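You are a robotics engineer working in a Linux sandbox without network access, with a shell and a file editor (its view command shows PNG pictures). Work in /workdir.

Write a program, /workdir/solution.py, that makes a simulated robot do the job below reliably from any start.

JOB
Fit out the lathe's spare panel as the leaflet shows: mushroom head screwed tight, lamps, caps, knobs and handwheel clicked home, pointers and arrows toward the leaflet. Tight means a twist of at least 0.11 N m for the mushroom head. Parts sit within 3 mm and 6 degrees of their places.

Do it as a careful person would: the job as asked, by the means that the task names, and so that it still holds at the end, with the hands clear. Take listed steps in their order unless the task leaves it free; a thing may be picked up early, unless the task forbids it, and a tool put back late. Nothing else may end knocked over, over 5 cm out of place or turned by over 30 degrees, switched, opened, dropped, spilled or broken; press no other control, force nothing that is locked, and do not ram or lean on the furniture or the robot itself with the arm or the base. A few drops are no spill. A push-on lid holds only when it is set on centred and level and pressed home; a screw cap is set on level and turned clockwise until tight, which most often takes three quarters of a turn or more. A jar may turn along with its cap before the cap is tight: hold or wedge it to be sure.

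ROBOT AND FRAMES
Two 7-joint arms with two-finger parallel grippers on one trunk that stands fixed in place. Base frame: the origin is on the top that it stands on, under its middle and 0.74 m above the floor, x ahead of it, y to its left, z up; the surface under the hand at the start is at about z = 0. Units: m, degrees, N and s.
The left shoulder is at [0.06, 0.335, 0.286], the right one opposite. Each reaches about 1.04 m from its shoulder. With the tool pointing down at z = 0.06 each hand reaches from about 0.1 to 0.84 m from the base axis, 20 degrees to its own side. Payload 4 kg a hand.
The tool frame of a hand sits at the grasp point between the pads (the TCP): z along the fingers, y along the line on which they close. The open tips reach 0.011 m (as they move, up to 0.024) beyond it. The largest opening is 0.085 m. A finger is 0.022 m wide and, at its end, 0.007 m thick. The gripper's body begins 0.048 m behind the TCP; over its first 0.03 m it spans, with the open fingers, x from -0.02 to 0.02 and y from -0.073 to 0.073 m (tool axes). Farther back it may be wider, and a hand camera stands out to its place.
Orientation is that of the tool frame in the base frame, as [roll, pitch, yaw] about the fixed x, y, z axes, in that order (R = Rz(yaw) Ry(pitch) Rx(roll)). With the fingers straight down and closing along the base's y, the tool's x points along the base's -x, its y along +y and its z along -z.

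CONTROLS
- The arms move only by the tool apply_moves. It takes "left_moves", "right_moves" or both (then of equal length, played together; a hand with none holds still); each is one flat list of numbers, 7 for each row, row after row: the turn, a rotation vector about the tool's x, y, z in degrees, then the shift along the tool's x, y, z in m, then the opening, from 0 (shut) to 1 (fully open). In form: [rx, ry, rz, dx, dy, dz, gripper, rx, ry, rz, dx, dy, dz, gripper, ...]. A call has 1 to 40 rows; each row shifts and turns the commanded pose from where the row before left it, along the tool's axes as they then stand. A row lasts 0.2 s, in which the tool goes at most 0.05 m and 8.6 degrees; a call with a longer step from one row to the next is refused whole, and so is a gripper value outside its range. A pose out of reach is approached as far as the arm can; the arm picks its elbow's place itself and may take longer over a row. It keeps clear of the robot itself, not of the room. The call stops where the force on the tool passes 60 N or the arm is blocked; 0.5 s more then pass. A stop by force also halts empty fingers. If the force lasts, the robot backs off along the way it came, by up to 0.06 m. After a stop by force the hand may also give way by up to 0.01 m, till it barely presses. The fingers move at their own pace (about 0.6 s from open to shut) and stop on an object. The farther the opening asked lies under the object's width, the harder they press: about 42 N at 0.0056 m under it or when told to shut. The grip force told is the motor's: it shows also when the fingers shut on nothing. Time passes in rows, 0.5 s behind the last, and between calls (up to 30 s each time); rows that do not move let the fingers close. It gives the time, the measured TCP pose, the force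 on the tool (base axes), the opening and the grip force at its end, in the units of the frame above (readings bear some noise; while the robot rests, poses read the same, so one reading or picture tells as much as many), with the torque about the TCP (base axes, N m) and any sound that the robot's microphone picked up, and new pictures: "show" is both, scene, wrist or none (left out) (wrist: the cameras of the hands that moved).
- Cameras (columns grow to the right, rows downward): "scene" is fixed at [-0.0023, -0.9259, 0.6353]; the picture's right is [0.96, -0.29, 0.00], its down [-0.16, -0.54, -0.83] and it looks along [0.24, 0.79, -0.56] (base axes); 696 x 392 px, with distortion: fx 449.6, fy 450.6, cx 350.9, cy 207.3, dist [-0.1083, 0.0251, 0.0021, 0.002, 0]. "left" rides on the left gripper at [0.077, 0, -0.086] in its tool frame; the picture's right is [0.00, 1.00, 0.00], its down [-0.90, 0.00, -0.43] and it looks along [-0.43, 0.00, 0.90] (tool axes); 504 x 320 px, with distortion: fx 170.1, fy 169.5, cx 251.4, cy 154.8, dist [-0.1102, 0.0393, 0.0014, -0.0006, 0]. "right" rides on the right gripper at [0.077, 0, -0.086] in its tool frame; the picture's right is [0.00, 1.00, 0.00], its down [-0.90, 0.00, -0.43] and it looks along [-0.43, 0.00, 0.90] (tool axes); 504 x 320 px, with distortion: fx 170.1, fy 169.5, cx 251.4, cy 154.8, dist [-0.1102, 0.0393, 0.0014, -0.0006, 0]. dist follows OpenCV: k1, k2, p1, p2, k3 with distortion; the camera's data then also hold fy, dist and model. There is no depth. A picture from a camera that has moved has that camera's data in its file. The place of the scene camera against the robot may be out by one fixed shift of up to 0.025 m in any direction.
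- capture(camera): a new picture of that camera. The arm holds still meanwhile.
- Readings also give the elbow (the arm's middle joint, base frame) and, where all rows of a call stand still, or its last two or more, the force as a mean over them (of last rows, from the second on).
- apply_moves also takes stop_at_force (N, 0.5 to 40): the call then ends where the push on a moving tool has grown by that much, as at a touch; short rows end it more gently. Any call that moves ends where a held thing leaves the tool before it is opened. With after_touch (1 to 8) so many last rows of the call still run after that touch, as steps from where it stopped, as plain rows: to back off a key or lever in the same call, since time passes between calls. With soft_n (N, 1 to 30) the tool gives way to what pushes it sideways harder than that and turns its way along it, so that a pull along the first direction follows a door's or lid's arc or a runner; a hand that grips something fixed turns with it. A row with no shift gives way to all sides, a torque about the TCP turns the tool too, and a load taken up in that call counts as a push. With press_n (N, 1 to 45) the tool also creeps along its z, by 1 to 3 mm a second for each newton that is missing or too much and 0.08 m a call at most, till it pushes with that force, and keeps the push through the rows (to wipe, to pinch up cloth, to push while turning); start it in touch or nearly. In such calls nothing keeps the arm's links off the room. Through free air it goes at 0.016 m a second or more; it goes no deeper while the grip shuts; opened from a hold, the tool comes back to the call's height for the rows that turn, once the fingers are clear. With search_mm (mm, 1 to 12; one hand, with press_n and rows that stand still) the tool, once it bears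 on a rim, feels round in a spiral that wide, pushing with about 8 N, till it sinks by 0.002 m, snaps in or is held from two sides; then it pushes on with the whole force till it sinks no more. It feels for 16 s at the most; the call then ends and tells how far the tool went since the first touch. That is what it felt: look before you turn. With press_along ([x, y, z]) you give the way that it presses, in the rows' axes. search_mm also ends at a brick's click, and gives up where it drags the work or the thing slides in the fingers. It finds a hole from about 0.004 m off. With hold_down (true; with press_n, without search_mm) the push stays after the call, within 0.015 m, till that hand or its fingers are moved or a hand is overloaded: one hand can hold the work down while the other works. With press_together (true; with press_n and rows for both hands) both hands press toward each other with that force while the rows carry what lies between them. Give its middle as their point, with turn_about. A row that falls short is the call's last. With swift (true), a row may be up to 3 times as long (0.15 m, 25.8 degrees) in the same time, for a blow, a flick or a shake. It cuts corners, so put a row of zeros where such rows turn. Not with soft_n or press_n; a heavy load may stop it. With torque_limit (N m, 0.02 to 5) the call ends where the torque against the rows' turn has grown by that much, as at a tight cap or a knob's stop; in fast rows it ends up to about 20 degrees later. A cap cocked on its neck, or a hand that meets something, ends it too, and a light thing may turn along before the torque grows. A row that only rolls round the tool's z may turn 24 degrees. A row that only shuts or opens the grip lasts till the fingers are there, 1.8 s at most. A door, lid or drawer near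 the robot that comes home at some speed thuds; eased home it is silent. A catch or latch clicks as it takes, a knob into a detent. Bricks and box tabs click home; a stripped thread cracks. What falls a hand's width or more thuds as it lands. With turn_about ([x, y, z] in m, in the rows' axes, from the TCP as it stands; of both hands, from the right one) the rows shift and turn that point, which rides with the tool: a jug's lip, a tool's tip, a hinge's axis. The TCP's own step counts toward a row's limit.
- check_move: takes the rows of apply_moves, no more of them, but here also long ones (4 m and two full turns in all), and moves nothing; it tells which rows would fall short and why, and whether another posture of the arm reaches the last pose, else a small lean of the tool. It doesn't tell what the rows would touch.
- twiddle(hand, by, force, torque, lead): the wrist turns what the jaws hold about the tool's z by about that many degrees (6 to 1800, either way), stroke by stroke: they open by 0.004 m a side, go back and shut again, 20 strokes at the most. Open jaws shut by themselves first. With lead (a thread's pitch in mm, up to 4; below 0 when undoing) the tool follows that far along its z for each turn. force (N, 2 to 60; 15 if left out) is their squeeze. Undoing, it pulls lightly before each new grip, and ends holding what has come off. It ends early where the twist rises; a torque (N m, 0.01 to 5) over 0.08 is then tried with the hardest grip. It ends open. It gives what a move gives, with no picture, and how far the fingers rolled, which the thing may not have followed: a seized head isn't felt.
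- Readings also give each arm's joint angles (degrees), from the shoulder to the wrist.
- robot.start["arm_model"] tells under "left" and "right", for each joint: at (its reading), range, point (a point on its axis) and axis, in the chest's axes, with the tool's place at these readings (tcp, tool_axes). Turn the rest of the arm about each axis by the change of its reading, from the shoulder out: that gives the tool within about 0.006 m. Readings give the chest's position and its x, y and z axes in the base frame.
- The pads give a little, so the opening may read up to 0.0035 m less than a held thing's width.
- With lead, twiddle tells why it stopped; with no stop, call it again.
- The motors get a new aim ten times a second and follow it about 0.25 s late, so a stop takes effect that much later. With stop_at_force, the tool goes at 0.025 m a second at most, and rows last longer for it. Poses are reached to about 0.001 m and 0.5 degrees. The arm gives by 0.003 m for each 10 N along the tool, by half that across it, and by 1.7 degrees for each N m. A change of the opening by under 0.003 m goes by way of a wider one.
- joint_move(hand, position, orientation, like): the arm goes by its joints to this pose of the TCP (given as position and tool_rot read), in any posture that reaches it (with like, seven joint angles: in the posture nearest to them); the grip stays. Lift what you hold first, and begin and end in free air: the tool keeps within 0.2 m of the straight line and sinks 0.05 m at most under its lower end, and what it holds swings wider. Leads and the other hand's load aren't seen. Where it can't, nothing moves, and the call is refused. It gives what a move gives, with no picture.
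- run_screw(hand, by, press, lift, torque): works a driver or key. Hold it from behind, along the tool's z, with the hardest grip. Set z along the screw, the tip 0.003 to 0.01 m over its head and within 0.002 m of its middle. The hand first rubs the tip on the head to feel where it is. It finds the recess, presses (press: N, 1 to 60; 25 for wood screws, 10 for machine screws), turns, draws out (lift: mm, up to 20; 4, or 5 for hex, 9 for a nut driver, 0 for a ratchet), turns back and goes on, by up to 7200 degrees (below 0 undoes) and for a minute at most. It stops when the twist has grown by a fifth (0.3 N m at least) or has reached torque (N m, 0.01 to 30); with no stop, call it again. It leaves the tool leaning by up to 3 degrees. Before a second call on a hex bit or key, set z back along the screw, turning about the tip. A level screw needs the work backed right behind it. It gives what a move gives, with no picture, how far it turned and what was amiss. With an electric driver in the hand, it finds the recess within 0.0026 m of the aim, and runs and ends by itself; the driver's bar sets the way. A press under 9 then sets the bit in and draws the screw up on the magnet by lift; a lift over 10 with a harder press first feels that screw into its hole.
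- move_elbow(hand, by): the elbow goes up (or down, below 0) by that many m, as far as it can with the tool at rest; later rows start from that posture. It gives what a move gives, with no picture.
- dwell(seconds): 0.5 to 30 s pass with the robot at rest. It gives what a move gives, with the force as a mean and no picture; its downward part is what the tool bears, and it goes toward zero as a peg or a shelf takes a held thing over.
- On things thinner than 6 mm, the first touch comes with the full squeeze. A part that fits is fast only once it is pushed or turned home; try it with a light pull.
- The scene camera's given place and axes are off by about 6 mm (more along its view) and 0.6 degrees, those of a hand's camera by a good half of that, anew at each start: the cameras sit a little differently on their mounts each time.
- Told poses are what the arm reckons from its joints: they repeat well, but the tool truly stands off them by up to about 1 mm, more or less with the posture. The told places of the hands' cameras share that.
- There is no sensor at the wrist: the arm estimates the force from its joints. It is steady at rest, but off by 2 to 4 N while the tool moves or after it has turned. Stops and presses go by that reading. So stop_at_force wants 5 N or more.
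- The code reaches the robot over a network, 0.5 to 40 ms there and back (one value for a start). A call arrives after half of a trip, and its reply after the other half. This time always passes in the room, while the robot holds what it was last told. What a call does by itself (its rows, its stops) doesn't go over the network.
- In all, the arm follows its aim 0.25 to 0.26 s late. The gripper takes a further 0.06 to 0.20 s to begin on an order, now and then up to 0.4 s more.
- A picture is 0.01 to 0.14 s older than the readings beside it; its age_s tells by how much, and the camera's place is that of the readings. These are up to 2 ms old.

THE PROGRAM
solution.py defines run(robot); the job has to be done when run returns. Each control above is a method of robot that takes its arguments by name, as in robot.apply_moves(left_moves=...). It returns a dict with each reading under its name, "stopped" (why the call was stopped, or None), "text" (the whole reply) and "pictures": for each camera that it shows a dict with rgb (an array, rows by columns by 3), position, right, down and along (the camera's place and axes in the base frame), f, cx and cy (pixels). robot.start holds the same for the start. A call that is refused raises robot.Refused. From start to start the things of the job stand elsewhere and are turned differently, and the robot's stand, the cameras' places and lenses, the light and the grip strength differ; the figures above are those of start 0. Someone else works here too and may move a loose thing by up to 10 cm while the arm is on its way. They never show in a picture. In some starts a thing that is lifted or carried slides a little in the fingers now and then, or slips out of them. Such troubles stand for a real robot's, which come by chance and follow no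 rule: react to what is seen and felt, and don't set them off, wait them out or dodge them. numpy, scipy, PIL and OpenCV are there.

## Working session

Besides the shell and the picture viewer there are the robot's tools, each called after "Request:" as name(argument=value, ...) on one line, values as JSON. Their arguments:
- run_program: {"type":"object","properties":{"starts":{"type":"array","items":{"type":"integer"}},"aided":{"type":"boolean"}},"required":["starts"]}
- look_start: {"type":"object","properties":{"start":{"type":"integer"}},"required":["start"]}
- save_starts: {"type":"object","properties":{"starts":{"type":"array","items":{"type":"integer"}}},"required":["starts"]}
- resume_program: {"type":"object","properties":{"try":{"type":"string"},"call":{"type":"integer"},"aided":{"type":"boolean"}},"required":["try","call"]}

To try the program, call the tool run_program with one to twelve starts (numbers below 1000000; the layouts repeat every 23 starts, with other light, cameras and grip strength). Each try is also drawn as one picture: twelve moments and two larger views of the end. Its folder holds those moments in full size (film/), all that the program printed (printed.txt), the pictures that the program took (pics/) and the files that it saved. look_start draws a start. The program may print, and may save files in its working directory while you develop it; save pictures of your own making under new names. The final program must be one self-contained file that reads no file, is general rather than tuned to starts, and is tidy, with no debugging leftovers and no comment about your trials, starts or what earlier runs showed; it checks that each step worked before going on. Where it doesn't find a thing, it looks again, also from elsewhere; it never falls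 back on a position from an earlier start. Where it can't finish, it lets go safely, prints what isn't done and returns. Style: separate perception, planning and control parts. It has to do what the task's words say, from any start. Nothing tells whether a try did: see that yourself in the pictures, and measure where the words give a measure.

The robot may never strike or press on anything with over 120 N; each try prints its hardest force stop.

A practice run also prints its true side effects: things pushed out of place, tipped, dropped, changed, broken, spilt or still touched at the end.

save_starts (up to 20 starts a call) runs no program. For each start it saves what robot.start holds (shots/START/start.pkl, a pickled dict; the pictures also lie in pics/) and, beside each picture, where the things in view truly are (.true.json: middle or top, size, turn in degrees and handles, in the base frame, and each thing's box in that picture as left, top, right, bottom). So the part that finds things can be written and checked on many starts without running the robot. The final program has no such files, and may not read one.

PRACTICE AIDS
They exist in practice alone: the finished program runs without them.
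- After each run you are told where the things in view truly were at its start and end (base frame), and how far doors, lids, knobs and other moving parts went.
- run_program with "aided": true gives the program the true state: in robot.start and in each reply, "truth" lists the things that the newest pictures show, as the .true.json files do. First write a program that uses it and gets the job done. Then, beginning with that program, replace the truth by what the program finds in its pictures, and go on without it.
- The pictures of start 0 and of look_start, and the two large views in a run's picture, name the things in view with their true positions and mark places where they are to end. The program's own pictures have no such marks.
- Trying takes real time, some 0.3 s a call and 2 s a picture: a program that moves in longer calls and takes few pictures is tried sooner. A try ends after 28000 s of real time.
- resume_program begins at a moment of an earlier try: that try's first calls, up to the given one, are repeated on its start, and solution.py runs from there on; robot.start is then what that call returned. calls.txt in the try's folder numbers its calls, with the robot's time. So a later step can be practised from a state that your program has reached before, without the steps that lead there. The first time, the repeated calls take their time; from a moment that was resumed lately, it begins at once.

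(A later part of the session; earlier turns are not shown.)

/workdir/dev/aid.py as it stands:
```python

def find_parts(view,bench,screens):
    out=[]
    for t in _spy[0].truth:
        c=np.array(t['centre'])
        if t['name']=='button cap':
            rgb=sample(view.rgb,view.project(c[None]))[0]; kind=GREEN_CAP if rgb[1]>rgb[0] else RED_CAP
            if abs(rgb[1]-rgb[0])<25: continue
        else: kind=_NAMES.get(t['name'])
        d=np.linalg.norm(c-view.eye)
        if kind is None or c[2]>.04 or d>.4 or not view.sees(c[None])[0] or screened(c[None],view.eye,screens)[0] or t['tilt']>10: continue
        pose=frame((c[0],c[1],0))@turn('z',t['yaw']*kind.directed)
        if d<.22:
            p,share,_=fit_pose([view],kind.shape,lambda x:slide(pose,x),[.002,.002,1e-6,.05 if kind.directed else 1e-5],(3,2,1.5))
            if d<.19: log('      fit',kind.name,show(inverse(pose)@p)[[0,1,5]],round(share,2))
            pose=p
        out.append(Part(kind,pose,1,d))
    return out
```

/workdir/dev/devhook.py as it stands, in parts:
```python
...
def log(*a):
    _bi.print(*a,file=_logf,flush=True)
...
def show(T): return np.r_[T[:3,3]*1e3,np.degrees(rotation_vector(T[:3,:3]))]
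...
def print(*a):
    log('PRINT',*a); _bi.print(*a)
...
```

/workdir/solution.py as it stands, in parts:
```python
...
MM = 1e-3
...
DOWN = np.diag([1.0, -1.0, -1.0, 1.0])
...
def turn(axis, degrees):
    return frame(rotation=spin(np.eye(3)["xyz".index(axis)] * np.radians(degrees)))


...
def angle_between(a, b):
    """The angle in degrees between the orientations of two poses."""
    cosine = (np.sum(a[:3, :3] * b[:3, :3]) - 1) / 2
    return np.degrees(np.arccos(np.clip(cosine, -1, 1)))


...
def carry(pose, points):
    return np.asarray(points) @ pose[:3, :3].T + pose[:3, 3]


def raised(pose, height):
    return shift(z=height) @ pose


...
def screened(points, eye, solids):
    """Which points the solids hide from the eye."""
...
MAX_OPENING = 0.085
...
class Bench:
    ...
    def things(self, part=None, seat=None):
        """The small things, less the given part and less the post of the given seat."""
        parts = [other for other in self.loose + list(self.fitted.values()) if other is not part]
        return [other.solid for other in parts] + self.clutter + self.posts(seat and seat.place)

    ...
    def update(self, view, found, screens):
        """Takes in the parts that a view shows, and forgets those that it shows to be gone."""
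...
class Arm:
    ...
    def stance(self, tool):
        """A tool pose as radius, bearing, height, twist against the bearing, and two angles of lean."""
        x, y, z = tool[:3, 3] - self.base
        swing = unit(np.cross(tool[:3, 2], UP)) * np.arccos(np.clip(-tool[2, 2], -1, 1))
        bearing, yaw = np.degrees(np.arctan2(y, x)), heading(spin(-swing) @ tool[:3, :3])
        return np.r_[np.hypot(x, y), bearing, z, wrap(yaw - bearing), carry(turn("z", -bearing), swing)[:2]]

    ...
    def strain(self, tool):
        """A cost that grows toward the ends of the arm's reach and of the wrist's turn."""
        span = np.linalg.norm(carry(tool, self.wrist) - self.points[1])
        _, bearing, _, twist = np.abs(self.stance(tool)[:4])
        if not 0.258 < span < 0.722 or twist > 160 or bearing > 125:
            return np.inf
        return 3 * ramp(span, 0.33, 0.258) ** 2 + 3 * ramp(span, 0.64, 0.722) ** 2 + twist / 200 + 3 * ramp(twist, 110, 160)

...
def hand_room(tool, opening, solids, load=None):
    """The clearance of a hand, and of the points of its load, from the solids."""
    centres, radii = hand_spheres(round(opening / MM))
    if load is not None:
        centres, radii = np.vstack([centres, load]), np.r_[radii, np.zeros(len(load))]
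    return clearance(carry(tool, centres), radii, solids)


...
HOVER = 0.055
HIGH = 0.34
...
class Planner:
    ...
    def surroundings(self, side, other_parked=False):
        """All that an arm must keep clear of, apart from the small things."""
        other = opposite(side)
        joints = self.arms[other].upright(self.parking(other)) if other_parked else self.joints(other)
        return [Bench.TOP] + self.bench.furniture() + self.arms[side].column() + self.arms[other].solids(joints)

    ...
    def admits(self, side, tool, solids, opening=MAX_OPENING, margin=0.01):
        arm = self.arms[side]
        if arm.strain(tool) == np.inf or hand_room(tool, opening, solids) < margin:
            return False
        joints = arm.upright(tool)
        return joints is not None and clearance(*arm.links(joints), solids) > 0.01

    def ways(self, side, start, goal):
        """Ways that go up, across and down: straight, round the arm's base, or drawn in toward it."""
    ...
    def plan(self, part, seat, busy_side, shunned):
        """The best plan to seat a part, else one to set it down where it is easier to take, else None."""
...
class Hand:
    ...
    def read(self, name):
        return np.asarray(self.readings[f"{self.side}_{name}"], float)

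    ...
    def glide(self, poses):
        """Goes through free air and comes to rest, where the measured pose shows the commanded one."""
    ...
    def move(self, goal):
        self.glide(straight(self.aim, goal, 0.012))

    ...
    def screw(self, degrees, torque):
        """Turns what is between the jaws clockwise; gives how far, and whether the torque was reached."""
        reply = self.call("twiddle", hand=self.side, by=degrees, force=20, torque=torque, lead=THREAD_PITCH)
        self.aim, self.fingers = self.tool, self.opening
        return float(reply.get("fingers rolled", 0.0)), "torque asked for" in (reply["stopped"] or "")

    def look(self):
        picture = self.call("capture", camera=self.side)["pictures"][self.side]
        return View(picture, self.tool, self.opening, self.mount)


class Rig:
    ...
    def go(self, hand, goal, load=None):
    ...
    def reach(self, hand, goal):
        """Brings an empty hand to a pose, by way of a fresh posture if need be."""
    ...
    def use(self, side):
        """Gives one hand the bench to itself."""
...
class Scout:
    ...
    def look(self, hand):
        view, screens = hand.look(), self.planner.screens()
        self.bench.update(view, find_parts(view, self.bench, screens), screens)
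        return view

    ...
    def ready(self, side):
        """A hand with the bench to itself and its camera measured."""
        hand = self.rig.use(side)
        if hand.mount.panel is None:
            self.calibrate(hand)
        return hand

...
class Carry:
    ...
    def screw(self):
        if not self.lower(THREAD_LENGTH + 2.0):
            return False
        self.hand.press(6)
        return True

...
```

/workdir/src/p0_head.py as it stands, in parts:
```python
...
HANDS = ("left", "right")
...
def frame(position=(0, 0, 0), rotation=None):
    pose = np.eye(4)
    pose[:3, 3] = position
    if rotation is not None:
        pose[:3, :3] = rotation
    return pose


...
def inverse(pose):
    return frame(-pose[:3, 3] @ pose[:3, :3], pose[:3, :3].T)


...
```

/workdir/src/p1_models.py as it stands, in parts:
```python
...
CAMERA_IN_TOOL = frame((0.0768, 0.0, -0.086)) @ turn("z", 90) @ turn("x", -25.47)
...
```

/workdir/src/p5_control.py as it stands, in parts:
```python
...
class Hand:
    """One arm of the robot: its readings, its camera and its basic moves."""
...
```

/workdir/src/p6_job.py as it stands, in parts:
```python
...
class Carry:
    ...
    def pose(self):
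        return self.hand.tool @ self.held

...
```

```bash
cd /workdir; tail -1 runs/011_start0/log.txt; cat > dev/lg.sh <<'EOF'
#!/bin/bash
# usage: lg.sh run pattern before after  : compact excerpt of a log
grep -m${5:-1} -B$3 -A$4 -- "$2" /workdir/runs/$1/log.txt | sed -E 's/; the commanded pose[^{]*//; s/the force on the tool changed by as much as was asked/touch/; s/stopped in row ([0-9]+) \([a-z]+ hand\)/r\1/; s/, .press_along.: \[[^]]*\]//; s/ +/ /g; s/,//g; s/^(#[0-9]+) [0-9.]+ apply/\1/' | cut -c1-${W:-210}
EOF
chmod +x dev/lg.sh; grep "find_\|calibrate" runs/011_start*/log.txt | cut -c1-170; dev/lg.sh 011_start0 "PRINT MODE" 14 26;  dev/lg.sh 011_start1 "PRINT START" 4 2; dev/lg.sh 011_start1 "PRINT handw" 4 0
```

```text
END 334 calls 77 views 459 s real
runs/011_start0/log.txt:   find_panel (0.9s) None
runs/011_start0/log.txt:   find_panel (0.9s) None
runs/011_start0/log.txt:   find_panel (0.6s) [ 297.04 -198.05   45.      0.      0.    -89.92]
runs/011_start0/log.txt:   find_leaflet (1.4s) [ 573.5  -227.37   -0.      0.      0.    -81.79]
runs/011_start0/log.txt:   calibrate (0.1s) [ 294.28 -200.21   44.91   -0.     -0.    -90.03] 0.82 [ 0.27 -0.18 -1.89  0.14  0.   -0.  ]
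runs/011_start0/log.txt:   calibrate (0.2s) [ 295.25 -199.97   44.8     0.      0.    -89.73] 0.88 [ 2.13  2.5  -0.97  0.23 -0.05 -0.12]
runs/011_start1/log.txt:   find_panel (1.3s) [300.6   -3.84  45.    -0.    -0.   -91.54]
runs/011_start1/log.txt:   find_leaflet (0.9s) [546.59  12.75   0.     0.     0.   -86.77]
runs/011_start1/log.txt:   calibrate (0.2s) [295.19   0.19  44.62   0.     0.   -90.  ] 0.85 [ 3.44  0.15 -7.68  0.1  -0.09 -0.1 ]
runs/011_start1/log.txt:   calibrate (0.2s) [295.19  -0.02  44.67   0.     0.   -89.58] 0.85 [-2.69  0.81  1.35 -0.08  0.23  0.14]
#251 l n40 [273.2 699. 338.3] [-179.9 0.5 59.8] F [-1.0 0.2 -1.1] Mz -0.13 w 36.0 [-32 18 40 83 -12 84 12] 
#252 l n4 [273.4 698.5 338.6] [-179.9 0.3 59.7] F [-1.28 0.28 -1.22] Mz -0.04 w 36.0 [-32 18 40 83 -11 84 12] 
#253 510.3 joint l n0 {'position': [0.273 0.698 0.339] 'orientation': [180.0 -0.001 59.7] 'like': [-60.069 15.792 0.0 82.013 -0.001 82.188 0.399]} [272.8 698.2 338.5] [179.9 -0.2 59.8] F [-1.9 1.5 0.1] Mz -0.12
#255 r n21 [ 386.1 -546. 93.5] [180.0 0.1 -11.7] F [1.29 0.36 0.45] Mz -0.19 w 26.1 [-42 30 -12 114 9 37 13] 
#256 view 60 right
 fit mode knob [0.91 0.71 0.38] 0.83
#257 r n5 [ 386. -545.4 73.5] [-180.0 0.1 -10.7] F [0.49 0.07 0.23] Mz -0.24 w 26.1 [-42 32 -11 115 10 34 13] 
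#258 r n11 {'stop_at_force': 7} [ 386.1 -545.8 38.6] [-179.9 0.1 -10.7] F [1.36 -0.51 1.37] Mz 0.0 w 26.1 [-40 36 -9 116 12 28 12] 
#259 r n3 [ 386.1 -545.8 38.7] [-180.0 0.1 -10.7] F [0.98 -0.44 1.82] Mz 0.0 w 12.0 [-40 36 -9 116 12 28 12] 
#260 view 61 right
 fit_held (0.0s) mode knob d [-0.08 -0.04 0.09] [ 0.44 0. -0.97] 0.66
 fit_panel (0.0s) [0. 0. 0. 0. 0. 0.]
#261 r n8 [ 386. -545.8 93.5] [-180.0 0.1 -10.7] F [1.23 0.14 0.9] Mz -0.1 w 0.0 [-42 30 -11 114 9 37 14] 
#263 r n33 [ 386. -545.8 94.4] [-180.0 0.0 -10.7] F [0.4 0.2 0.5] Mz 0.02 w 0.0 [-42 29 -11 114 9 37 14] STOP r1: the held thing left the tool
PRINT MODE knob: r1: the held thing left the tool
#264 r n3 [ 385.9 -545.8 93.1] [-180.0 0.1 -10.7] F [0.75 -0.28 0.69] Mz 0.14 w 26.1 [-42 30 -11 114 9 37 14] 
#265 r n8 [ 385.9 -545.9 148.7] [-180.0 0.1 -10.7] F [1.1 0.42 -1.69] Mz 0.02 w 26.1 [-43 24 -13 110 7 47 16] 
#266 view 62 right
 plan (0.1s) ===== MODE knob [ 385. -546. 0. 0. 0. 79.] ('right' 12 0 0 7 'seat')
#268 r n8 [ 384.4 -545.8 92.8] [-180.0 0.1 -10.7] F [0.79 -0.03 -0.05] Mz -0.04 w 26.1 [-42 30 -11 114 9 37 14] 
#269 view 63 right
 fit mode knob [0.35 0.69 0.58] 0.85
#270 r n5 [ 384. -545.4 72.9] [-180.0 0.1 -10.7] F [0.89 0.7 1.22] Mz -0.08 w 26.1 [-41 32 -10 115 10 34 14] 
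#271 r n11 {'stop_at_force': 7} [ 384.6 -545. 37.9] [-180.0 0.1 -10.7] F [-1.21 -0.31 -0.52] Mz 0.09 w 26.1 [-40 36 -8 117 11 28 13] 
#272 r n3 [ 384.6 -545. 37.9] [180.0 0.1 -10.2] F [-1.18 -0.95 -0.29] Mz 0.14 w 12.0 [-40 36 -8 117 11 28 13] 
#273 view 64 right
 fit_held (0.0s) mode knob d [-0.11 -0.13 0.09] [0.33 0. 0.28] 0.68
 fit_panel (0.0s) [0. 0. 0. 0. 0. 0.]
#274 r n8 [ 384.7 -545. 92.9] [180.0 0.1 -10.2] F [-2.07 0.03 -1.06] Mz -0.02 w 12.0 [-42 29 -11 114 9 37 15] 
#276 r n33 [ 330.7 -167.9 142.6] [180.0 -0.2 179.8] F [-4.47 3.18 -1.79] Mz 0.16 w 12.0 [-17 31 -66 123 37 50 109] 
#277 r n6 [ 330.6 -168. 108.2] [180.0 -0.2 179.8] F [-4.91 4.56 -1.98] Mz 0.34 w 12.0 [-12 34 -60 125 43 45 104] 
#278 view 65 right
 fit_held (0.0s) mode knob d [0.17 0.13 0.06] [ 0.26 0. -1.5 ] 0.54
 fit_panel (0.0s) [-0.51 0.48 0.08 0. 0. -0.03]
#279 r n4 [ 331.6 -167.8 108.1] [179.8 -0.6 -178.8] F [-4.7 2.55 -1.24] Mz 0.33 w 12.0 [-13 35 -60 125 43 45 105] 
#280 view 66 right
 fit_held (0.0s) mode knob d [-0.3 -0.03 0.07] [0.38 0.01 0.25] 0.6
 fit_panel (0.0s) [ 0.03 0. -0.01 0. 0. -0.01]
#281 r n4 [ 331.4 -167.3 104.5] [179.8 -0.6 -178.8] F [-4.69 4.46 -0.85] Mz 0.5 w 12.0 [-12 35 -60 125 44 45 105] 
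#282 r n13 {'stop_at_force': 7} [ 331. -167.6 87.6] [180.0 -0.4 -178.9] F [-0.92 -1.18 6.81] Mz -0.36 w 12.0 [-10 36 -56 127 47 42 102] STOP r13: touch{'heard': 'snap'}
#283 r n8 {'press_n': 14} [ 331. -167.5 87.6] [-179.9 -0.3 -178.8] F [-1.4 -2.44 13.41] Mz -0.27 w 12.0 [-9 36 -56 127 47 42 101] 
#136 view 28 left
 plan (1.0s) ===== START lamp [111. 228. 0. 0. 0. 0.] ('right' 12 -10 0 7 'seat')
#138 l n29 [275.1 698.6 339.7] [-179.8 -0.1 59.6] F [0.26 -0.2 -0.64] Mz -0.17 w 57.7 [-46 16 19 82 -5 82 5] 
#139 335.2 joint r n0 {'position': [0.273 -0.697 0.34] 'orientation': [-180.0 -0.001 -59.8] 'like': [-60.094 15.563 0.0 81.958 -0.001 82.478 0.291]} [ 273. -697.1 340.2] [-179.8 0.0 -59.8] F [-1.7 0.5 -0.6] Mz 
PRINT START lamp: no clear way for the right hand
 plan (1.8s) ===== START lamp [157. 327. 0. 0. 0. 0.] ('right' 12 -20 -4 7 'seat')
#140 338.6 joint r n0 {'position': [0.273 -0.697 0.34] 'orientation': [-180.0 -0.001 -59.8] 'like': [-60.057 15.559 0.0 82.019 -0.001 82.421 0.254]} [ 273. -697.1 340.3] [-179.8 0.0 -59.8] F [-0.8 -1.2 -0.6] Mz
#285 r n31 [ 274.3 -698. 339.2] [-179.9 0.0 -59.6] F [-0.42 -1.8 1.12] Mz 0.04 w 25.5 [-18 23 64 83 -21 86 22] 
#286 605.0 joint r n0 {'position': [0.269 -0.698 0.322] 'orientation': [-179.268 3.397 -59.997] 'like': [-38.733 19.386 32.05 82.656 -10.351 84.358 10.931]} [ 269.4 -697.4 321.4] [-179.4 3.4 -60.0] F [-0.5 -1.3
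#287 607.1 joint r n0 {'position': [0.274 -0.698 0.339] 'orientation': [180.0 -0.001 -59.6] 'like': [-59.966 15.772 0.0 81.912 -0.001 82.315 0.362]} [ 274.3 -697.7 339.9] [-179.9 0.2 -59.6] F [-0.6 -1.6 -0.5] M
#288 608.2 joint l n0 {'position': [0.271 0.698 0.339] 'orientation': [-180.0 -0.001 59.8] 'like': [-60.329 15.536 0.0 82.29 0.004 82.17 0.529]} [271. 697.7 339.2] [-179.7 0.1 59.8] F [0.1 -0.8 0.8] Mz -0.14 w 
PRINT handwheel: no clear way for the left hand
```

```bash
cd /workdir && python3 -c "
from dev.lib import *
for i in (0,1,2,3,4,5):
    s=pickle.load(open(f'shots/{i}/start.pkl','rb'))
    print(i,[show(inverse(CAMERA_IN_TOOL)@inverse(Hand(None,h,s).tool)@frame(p['position'],np.transpose([p['right'],p['down'],p['along']]))) for h in HANDS for p in [s['pictures'][h]]])
"; dev/lg.sh 011_start0 "===== mush" 0 62 | grep -v "view\|fit " | cut -c1-170 | tail -36
```

```text
0 [array([-0.1 , -0.17,  0.36, -0.02, -0.06,  0.03]), array([ 0.63, -0.38,  1.85,  0.02, -0.1 ,  0.1 ])]
1 [array([-0.15, -0.12, -0.32, -0.04, -0.02,  0.04]), array([0.  , 0.21, 1.06, 0.01, 0.05, 0.06])]
2 [array([ 0.  , -0.09, -0.27, -0.07,  0.06, -0.05]), array([ 0.4 , -0.14,  1.11,  0.01,  0.05,  0.01])]
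3 [array([-0.23,  0.37,  0.03, -0.04, -0.06,  0.  ]), array([-0.2 ,  0.16,  1.52, -0.06, -0.  , -0.03])]
4 [array([-0.05, -0.4 , -0.08,  0.02,  0.  , -0.08]), array([-0.7 , -0.33,  1.39,  0.06, -0.07, -0.08])]
5 [array([-0.1 , -0.31, -0.04, -0.  ,  0.06, -0.02]), array([-0.67, -0.74,  1.09, -0.05,  0.05,  0.05])]
#89 r n8 {'press_n': 6} [327.7 -92.3 94.9] [180.0 -1.1 39.8] F [-0.84 -2.84 5.5] Mz 0.01 w 39.3 [39 25 -4 121 3 32 -5] 
#90 r n3 [327.7 -92.3 94.9] [180.0 -1.2 39.8] F [0.34 0.33 0.43] Mz 0.08 w 53.7 [39 25 -4 121 3 32 -5] 
#91 r n8 [328. -92.1 147.6] [180.0 -1.2 39.8] F [-0.13 -0.33 -1.46] Mz -0.11 w 53.7 [38 19 -4 118 2 42 -4] 
#94 r n7 [328.3 -91.9 144.9] [-180.0 -0.1 50.3] F [0.23 0.61 0.64] Mz -0.18 w 53.7 [36 20 -7 117 4 44 5] 
 fit_panel (0.0s) [-0.17 -0.1 0.03 0. 0. -0.03]
#96 r n8 [328.6 -92.3 95.4] [-180.0 -0.1 50.3] F [1.12 1.16 -0.62] Mz -0.18 w 53.7 [36 26 -6 120 5 34 4] 
#97 174.1 twidd r n0 {'by': 360 'force': 20 'torque': 0.22 'lead': 1.5} [328.6 -91.8 94.7] [-179.9 -0.2 -130.1] F [-0.49 2.57 0.53] Mz -0.16 w 58.5 [72 30 42 121 -32 40 -
#98 r n29 [328.3 -92.7 94.5] [179.9 0.1 144.6] F [-4.0 5.2 -1.6] Mz -0.02 w 58.5 [85 92 122 122 -74 118 -175] {'right hand out of reach approached as far as the arm can':
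#99 220.1 twidd r n0 {'by': 360 'force': 20 'torque': 0.22 'lead': 1.5} [328.3 -91.7 85.1] [179.7 0.5 -35.7] F [0.76 0.61 0.99] Mz -0.12 w 58.8 [82 38 60 122 -47 48 -28] 
#100 r n16 [328. -92.1 92.9] [179.8 0.1 50.3] F [1.54 1.75 0.39] Mz -0.17 w 58.8 [69 29 38 121 -28 38 38] 
#101 254.7 twidd r n0 {'by': 360 'force': 20 'torque': 0.22 'lead': 1.5} [327.9 -91.9 91.7] [-179.6 -0.2 -69.5] F [-0.07 1.44 -0.16] Mz -0.01 w 59.1 [81 35 55 122 -42 44 
#102 r n21 [328.1 -92.1 91.7] [-179.9 0.0 50.2] F [0.15 0.37 0.82] Mz -0.08 w 59.1 [56 27 20 121 -16 35 25] 
#103 271.1 twidd r n0 {'by': 360 'force': 20 'torque': 0.22 'lead': 1.5} [328.6 -91.6 92.2] [180.0 -0.1 47.3] F [0.25 -0.54 0.09] Mz -0.08 w 59.1 [57 27 20 121 -16 35 22]
#104 r n8 [328.7 -91.7 146.8] [179.9 -0.1 47.3] F [0.11 0.23 1.12] Mz -0.17 w 59.1 [59 20 23 117 -11 45 18] 
 plan (0.1s) ===== START lamp [353. 169. 0. 0. 0. 0.] ('right' 12 0 0 7 'seat')
#107 r n15 [353.2 168.6 90.4] [179.9 0.1 59.8] F [1.14 0.82 0.7] Mz -0.11 w 26.1 [68 48 16 75 -14 59 10] 
#109 r n5 [351.4 168.7 69.9] [179.9 0.1 59.8] F [-0.67 0.68 -0.41] Mz -0.12 w 26.1 [68 50 16 76 -14 56 10] 
#110 r n11 {'stop_at_force': 7} [351.5 168.8 35.2] [179.9 0.1 59.8] F [1.76 1.12 1.23] Mz 0.06 w 26.1 [68 53 15 77 -15 52 11] 
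#111 r n3 [351.5 168.8 35.1] [179.9 0.1 59.8] F [1.44 0.94 1.16] Mz 0.04 w 12.3 [68 53 15 77 -15 52 11] 
 fit_held (0.0s) pilot lamp d [ 1.11 -0.03 0.01] [-0.05 0.03 -0. ] 0.47
 fit_panel (0.0s) [0. 0. 0. 0. 0. 0.]
#113 r n8 [351.2 168.4 90. ] [179.9 0.1 59.8] F [0.83 0.21 0.17] Mz -0.12 w 12.3 [68 48 17 75 -15 59 10] 
#115 r n14 [248.7 -89.4 138. ] [179.9 0.1 49.8] F [0.07 -0.64 0.05] Mz 0.17 w 12.3 [69 15 21 127 -8 40 8] 
#116 r n7 [249.1 -89.7 97.6] [179.9 0.2 49.8] F [2.3 1.25 0.95] Mz 0.05 w 12.3 [68 21 20 130 -14 31 13] 
 fit_held (0.0s) pilot lamp d [ 0.04 -0.33 -0. ] [-0. 0. -0.] 0.44
 fit_panel (0.0s) [-0. -0.14 0.07 0. 0. -0.01]
#118 r n4 [249.3 -89.6 93.9] [179.9 0.1 49.8] F [0.55 0.12 0.11] Mz 0.19 w 12.3 [67 22 20 130 -14 30 14] 
#119 r n9 {'stop_at_force': 7} [249.1 -88.7 87.5] [180.0 -0.1 49.9] F [1.8 1.3 -1.1] Mz -0.08 w 12.3 [66 23 19 130 -15 29 15] STOP r6: touch
#120 r n8 {'press_n': 12 'search_mm': 4} [249.1 -88.7 84. ] [-179.9 -0.2 49.9] F [0.8 1.78 6.61] Mz -0.09 w 12.3 [66 23 18 131 -16 28 15] STOP r8: it sank and bears again
#121 r n8 {'press_n': 14} [249.1 -88.7 83.8] [-179.8 -0.2 49.9] F [-0.72 0.38 13.45] Mz -0.08 w 12.3 [66 23 18 131 -16 28 15] 
#122 r n3 [249. -88.7 83.9] [-179.9 -0.2 49.9] F [1.19 2.24 0.88] Mz -0.14 w 26.1 [66 23 18 131 -16 28 15] 
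#123 r n8 [249.5 -89.5 134.2] [-179.9 -0.2 49.9] F [0.96 -0.16 0.32] Mz -0.23 w 26.1 [69 16 22 127 -10 38 9] 
 plan (6.6s) ===== HOLD lamp [ 204. -182. 0. 0. 0. 0.] ('left' 12 0 -7 7 'seat')
#126 r n29 [ 268.9 -698.3 338.8] [179.9 0.0 -59.8] F [0.75 0.9 -0.12] Mz -0.29 w 26.1 [70 -30 102 84 30 89 -27] 
#127 317.6 joint r n0 {'position': [0.235 -0.671 0.462] 'orientation': [179.311 -16.123 -61.535] 'like': [26.781 -15.193 68.267 83.563 19.933 86.63 -17.452]} [ 235.4 -670
#128 320.2 joint r n0 {'position': [0.264 -0.661 0.447] 'orientation': [171.714 -13.767 -58.463] 'like': [-16.939 0.113 34.133 83.027 9.966 84.36 -8.304]} [ 263.8 -661.6 
```

```bash
cd /workdir && cat > dev/ed.py <<'EOF'
def edit(name,*pairs):
    import glob
    p=glob.glob(f'/workdir/src/{name}*')+glob.glob(f'/workdir/dev/{name}*'); p=p[0]; s=open(p).read()
    for pair in pairs:
        if len(pair)==2:
            a,b=pair; assert s.count(a)==1,(name,s.count(a),a); s=s.replace(a,b)
        else:
            a,e,b=pair; assert s.count(a)==1,(name,s.count(a),a); i=s.index(a); j=s.index(e,i+len(a)) if e else len(s); s=s[:i]+b+s[j:]
    open(p,'w').write(s)
EOF
python3 - <<'EOF'
from dev.ed import edit
edit('p2_',('[3 * MM] * 3, [np.radians(0.4)] * 3, [0.3 * MM] * 3 * len(views)]','[4 * MM] * 2, 7 * MM, [np.radians(0.4)] * 3,\n                    [0.3 * MM] * 3 * len(views)]'))
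edit('p4b',('''        lowest = max(first[2], last[2])
        for height in [lowest] + [level for level in (0.11, 0.135, 0.16, 0.23, HIGH) if level > lowest + 0.005]:
''','''        lower, upper = sorted((first[2], last[2]))
        levels = (0.11, 0.135, 0.16, 0.23, HIGH)
        for height in ([upper] + [level for level in levels if level > upper + 0.005]
                       + [level for level in reversed(levels) if lower < level < upper - 0.005]):
'''),('for drawn_in in (None, 0.0, 0.08, 0.16):','for drawn_in in (0.0, None, 0.08, 0.16):'),
('''                sweep = [part.pose @ grip.tool(angle + more) for more in range(-90, 91, 30)]
                if arm.strain(sweep[3]) < 2 and all(self.admits(side, tool, solids, grip.width + 0.02, MM) for tool in sweep):
''','''                tool = part.pose @ grip.tool(angle)
                room = min(hand_room(tool @ turn("z", roll), grip.width + 0.02, solids) for roll in range(-150, 151, 30))
                if arm.strain(tool) < 2.5 and room > MM and self.admits(side, tool, solids, grip.opening, MM):
'''),
('''            for angle in sorted(range(0, 360, 20), key=lambda angle: arm.strain(part.pose @ grip.tool(angle)))[:6]:
''','''            outward = arm.stance(part.pose @ DOWN)[3]
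            for angle in np.array([50, 20, 80, -10]) - outward:
'''),
('''    def turning_plan''','''    def lookout(self, plan):
        """The pose over a part from which to look at it: that of the grip, turned if the part is hidden from there."""
        solids = self.surroundings(plan.side, other_parked=True) + self.bench.things(plan.part)
        hover, centre = raised(plan.part.pose @ plan.grasp, HOVER), frame(plan.part.centre)
        for angle in sorted(range(-180, 180, 20), key=abs):
            tool = centre @ turn("z", angle) @ inverse(centre) @ hover
            if (not screened(plan.part.centre[None] * [1, 1, 0.6], (tool @ CAMERA_IN_TOOL)[:3, 3], solids)[0]
                    and (angle == 0 or self.admits(plan.side, tool, solids, plan.grip.opening, 0.004))):
                return tool
        return hover

    def turning_plan'''))
edit('p6_',('''            self.rig.reach(hand, raised(part.pose @ plan.grasp, HOVER))
''','''            self.rig.reach(hand, self.planner.lookout(plan))
            expected = part.pose
'''),('angle_between(goal, hand.aim) < 10','angle_between(part.pose, expected) < 10'),
('''        hand.move(raised(goal, 0.035))
''','''        if angle_between(hand.aim, goal) > 12:
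            self.rig.go(hand, raised(goal, HOVER))
        hand.move(raised(goal, 0.035))
'''),
('''            hand.move(seat.pose(panel, height) @ plan.grasp)
            rolled, tight = hand.screw(360, 0.22)''','''            hand.glide(next(self.planner.ways(plan.side, hand.aim, seat.pose(panel, height) @ plan.grasp)))
            rolled, tight = hand.screw(120, 0.22)'''),('for _ in range(7):','for _ in range(16):'),
('''                hand = self.rig.use(side)
                hand.fingers = MAX_OPENING''','''                hand = self.ready(side)
                hand.fingers = MAX_OPENING'''),
('''        view, screens = hand.look(), self.planner.screens()
        self.bench.update(view, find_parts(view, self.bench, screens), screens)
        return view
''','''        return self.study(hand.look())

    def study(self, view):
        screens = self.planner.screens()
        self.bench.update(view, find_parts(view, self.bench, screens), screens)
        return view
'''),('views.append(self.look(hand))','views.append(hand.look())'),
('''        hand.mount.panel = self.bench.panel = panel
''','''        hand.mount.panel = self.bench.panel = panel
        for view in views:
            self.study(view)
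'''),('ATTEMPTS = 8','ATTEMPTS = 4'))
edit('devhook',("    log('PRINT',*a); _bi.print(*a)","    log('PRINT',*a); _bi.print(str(a[0])[:70],*a[1:])"),
("    log(f'#{self.robot.n} view',v.index,self.side)","    log(f'#{self.robot.n} view',v.index,self.side,[(t['name'],carry(inverse(v.tool),t['centre'])*1e3,t['yaw'],t['tilt']) for t in self.robot.truth or [] if np.linalg.norm(t['centre']-v.tool[:3,3])<.035] or '',[('TIPPED',t['name'],t['centre'],t['tilt']) for t in self.robot.truth or [] if t['tilt']>8] or '')"))
EOF
cat src/p*.py dev/devhook.py dev/aid.py > solution.py
```

```text
(no output)
```

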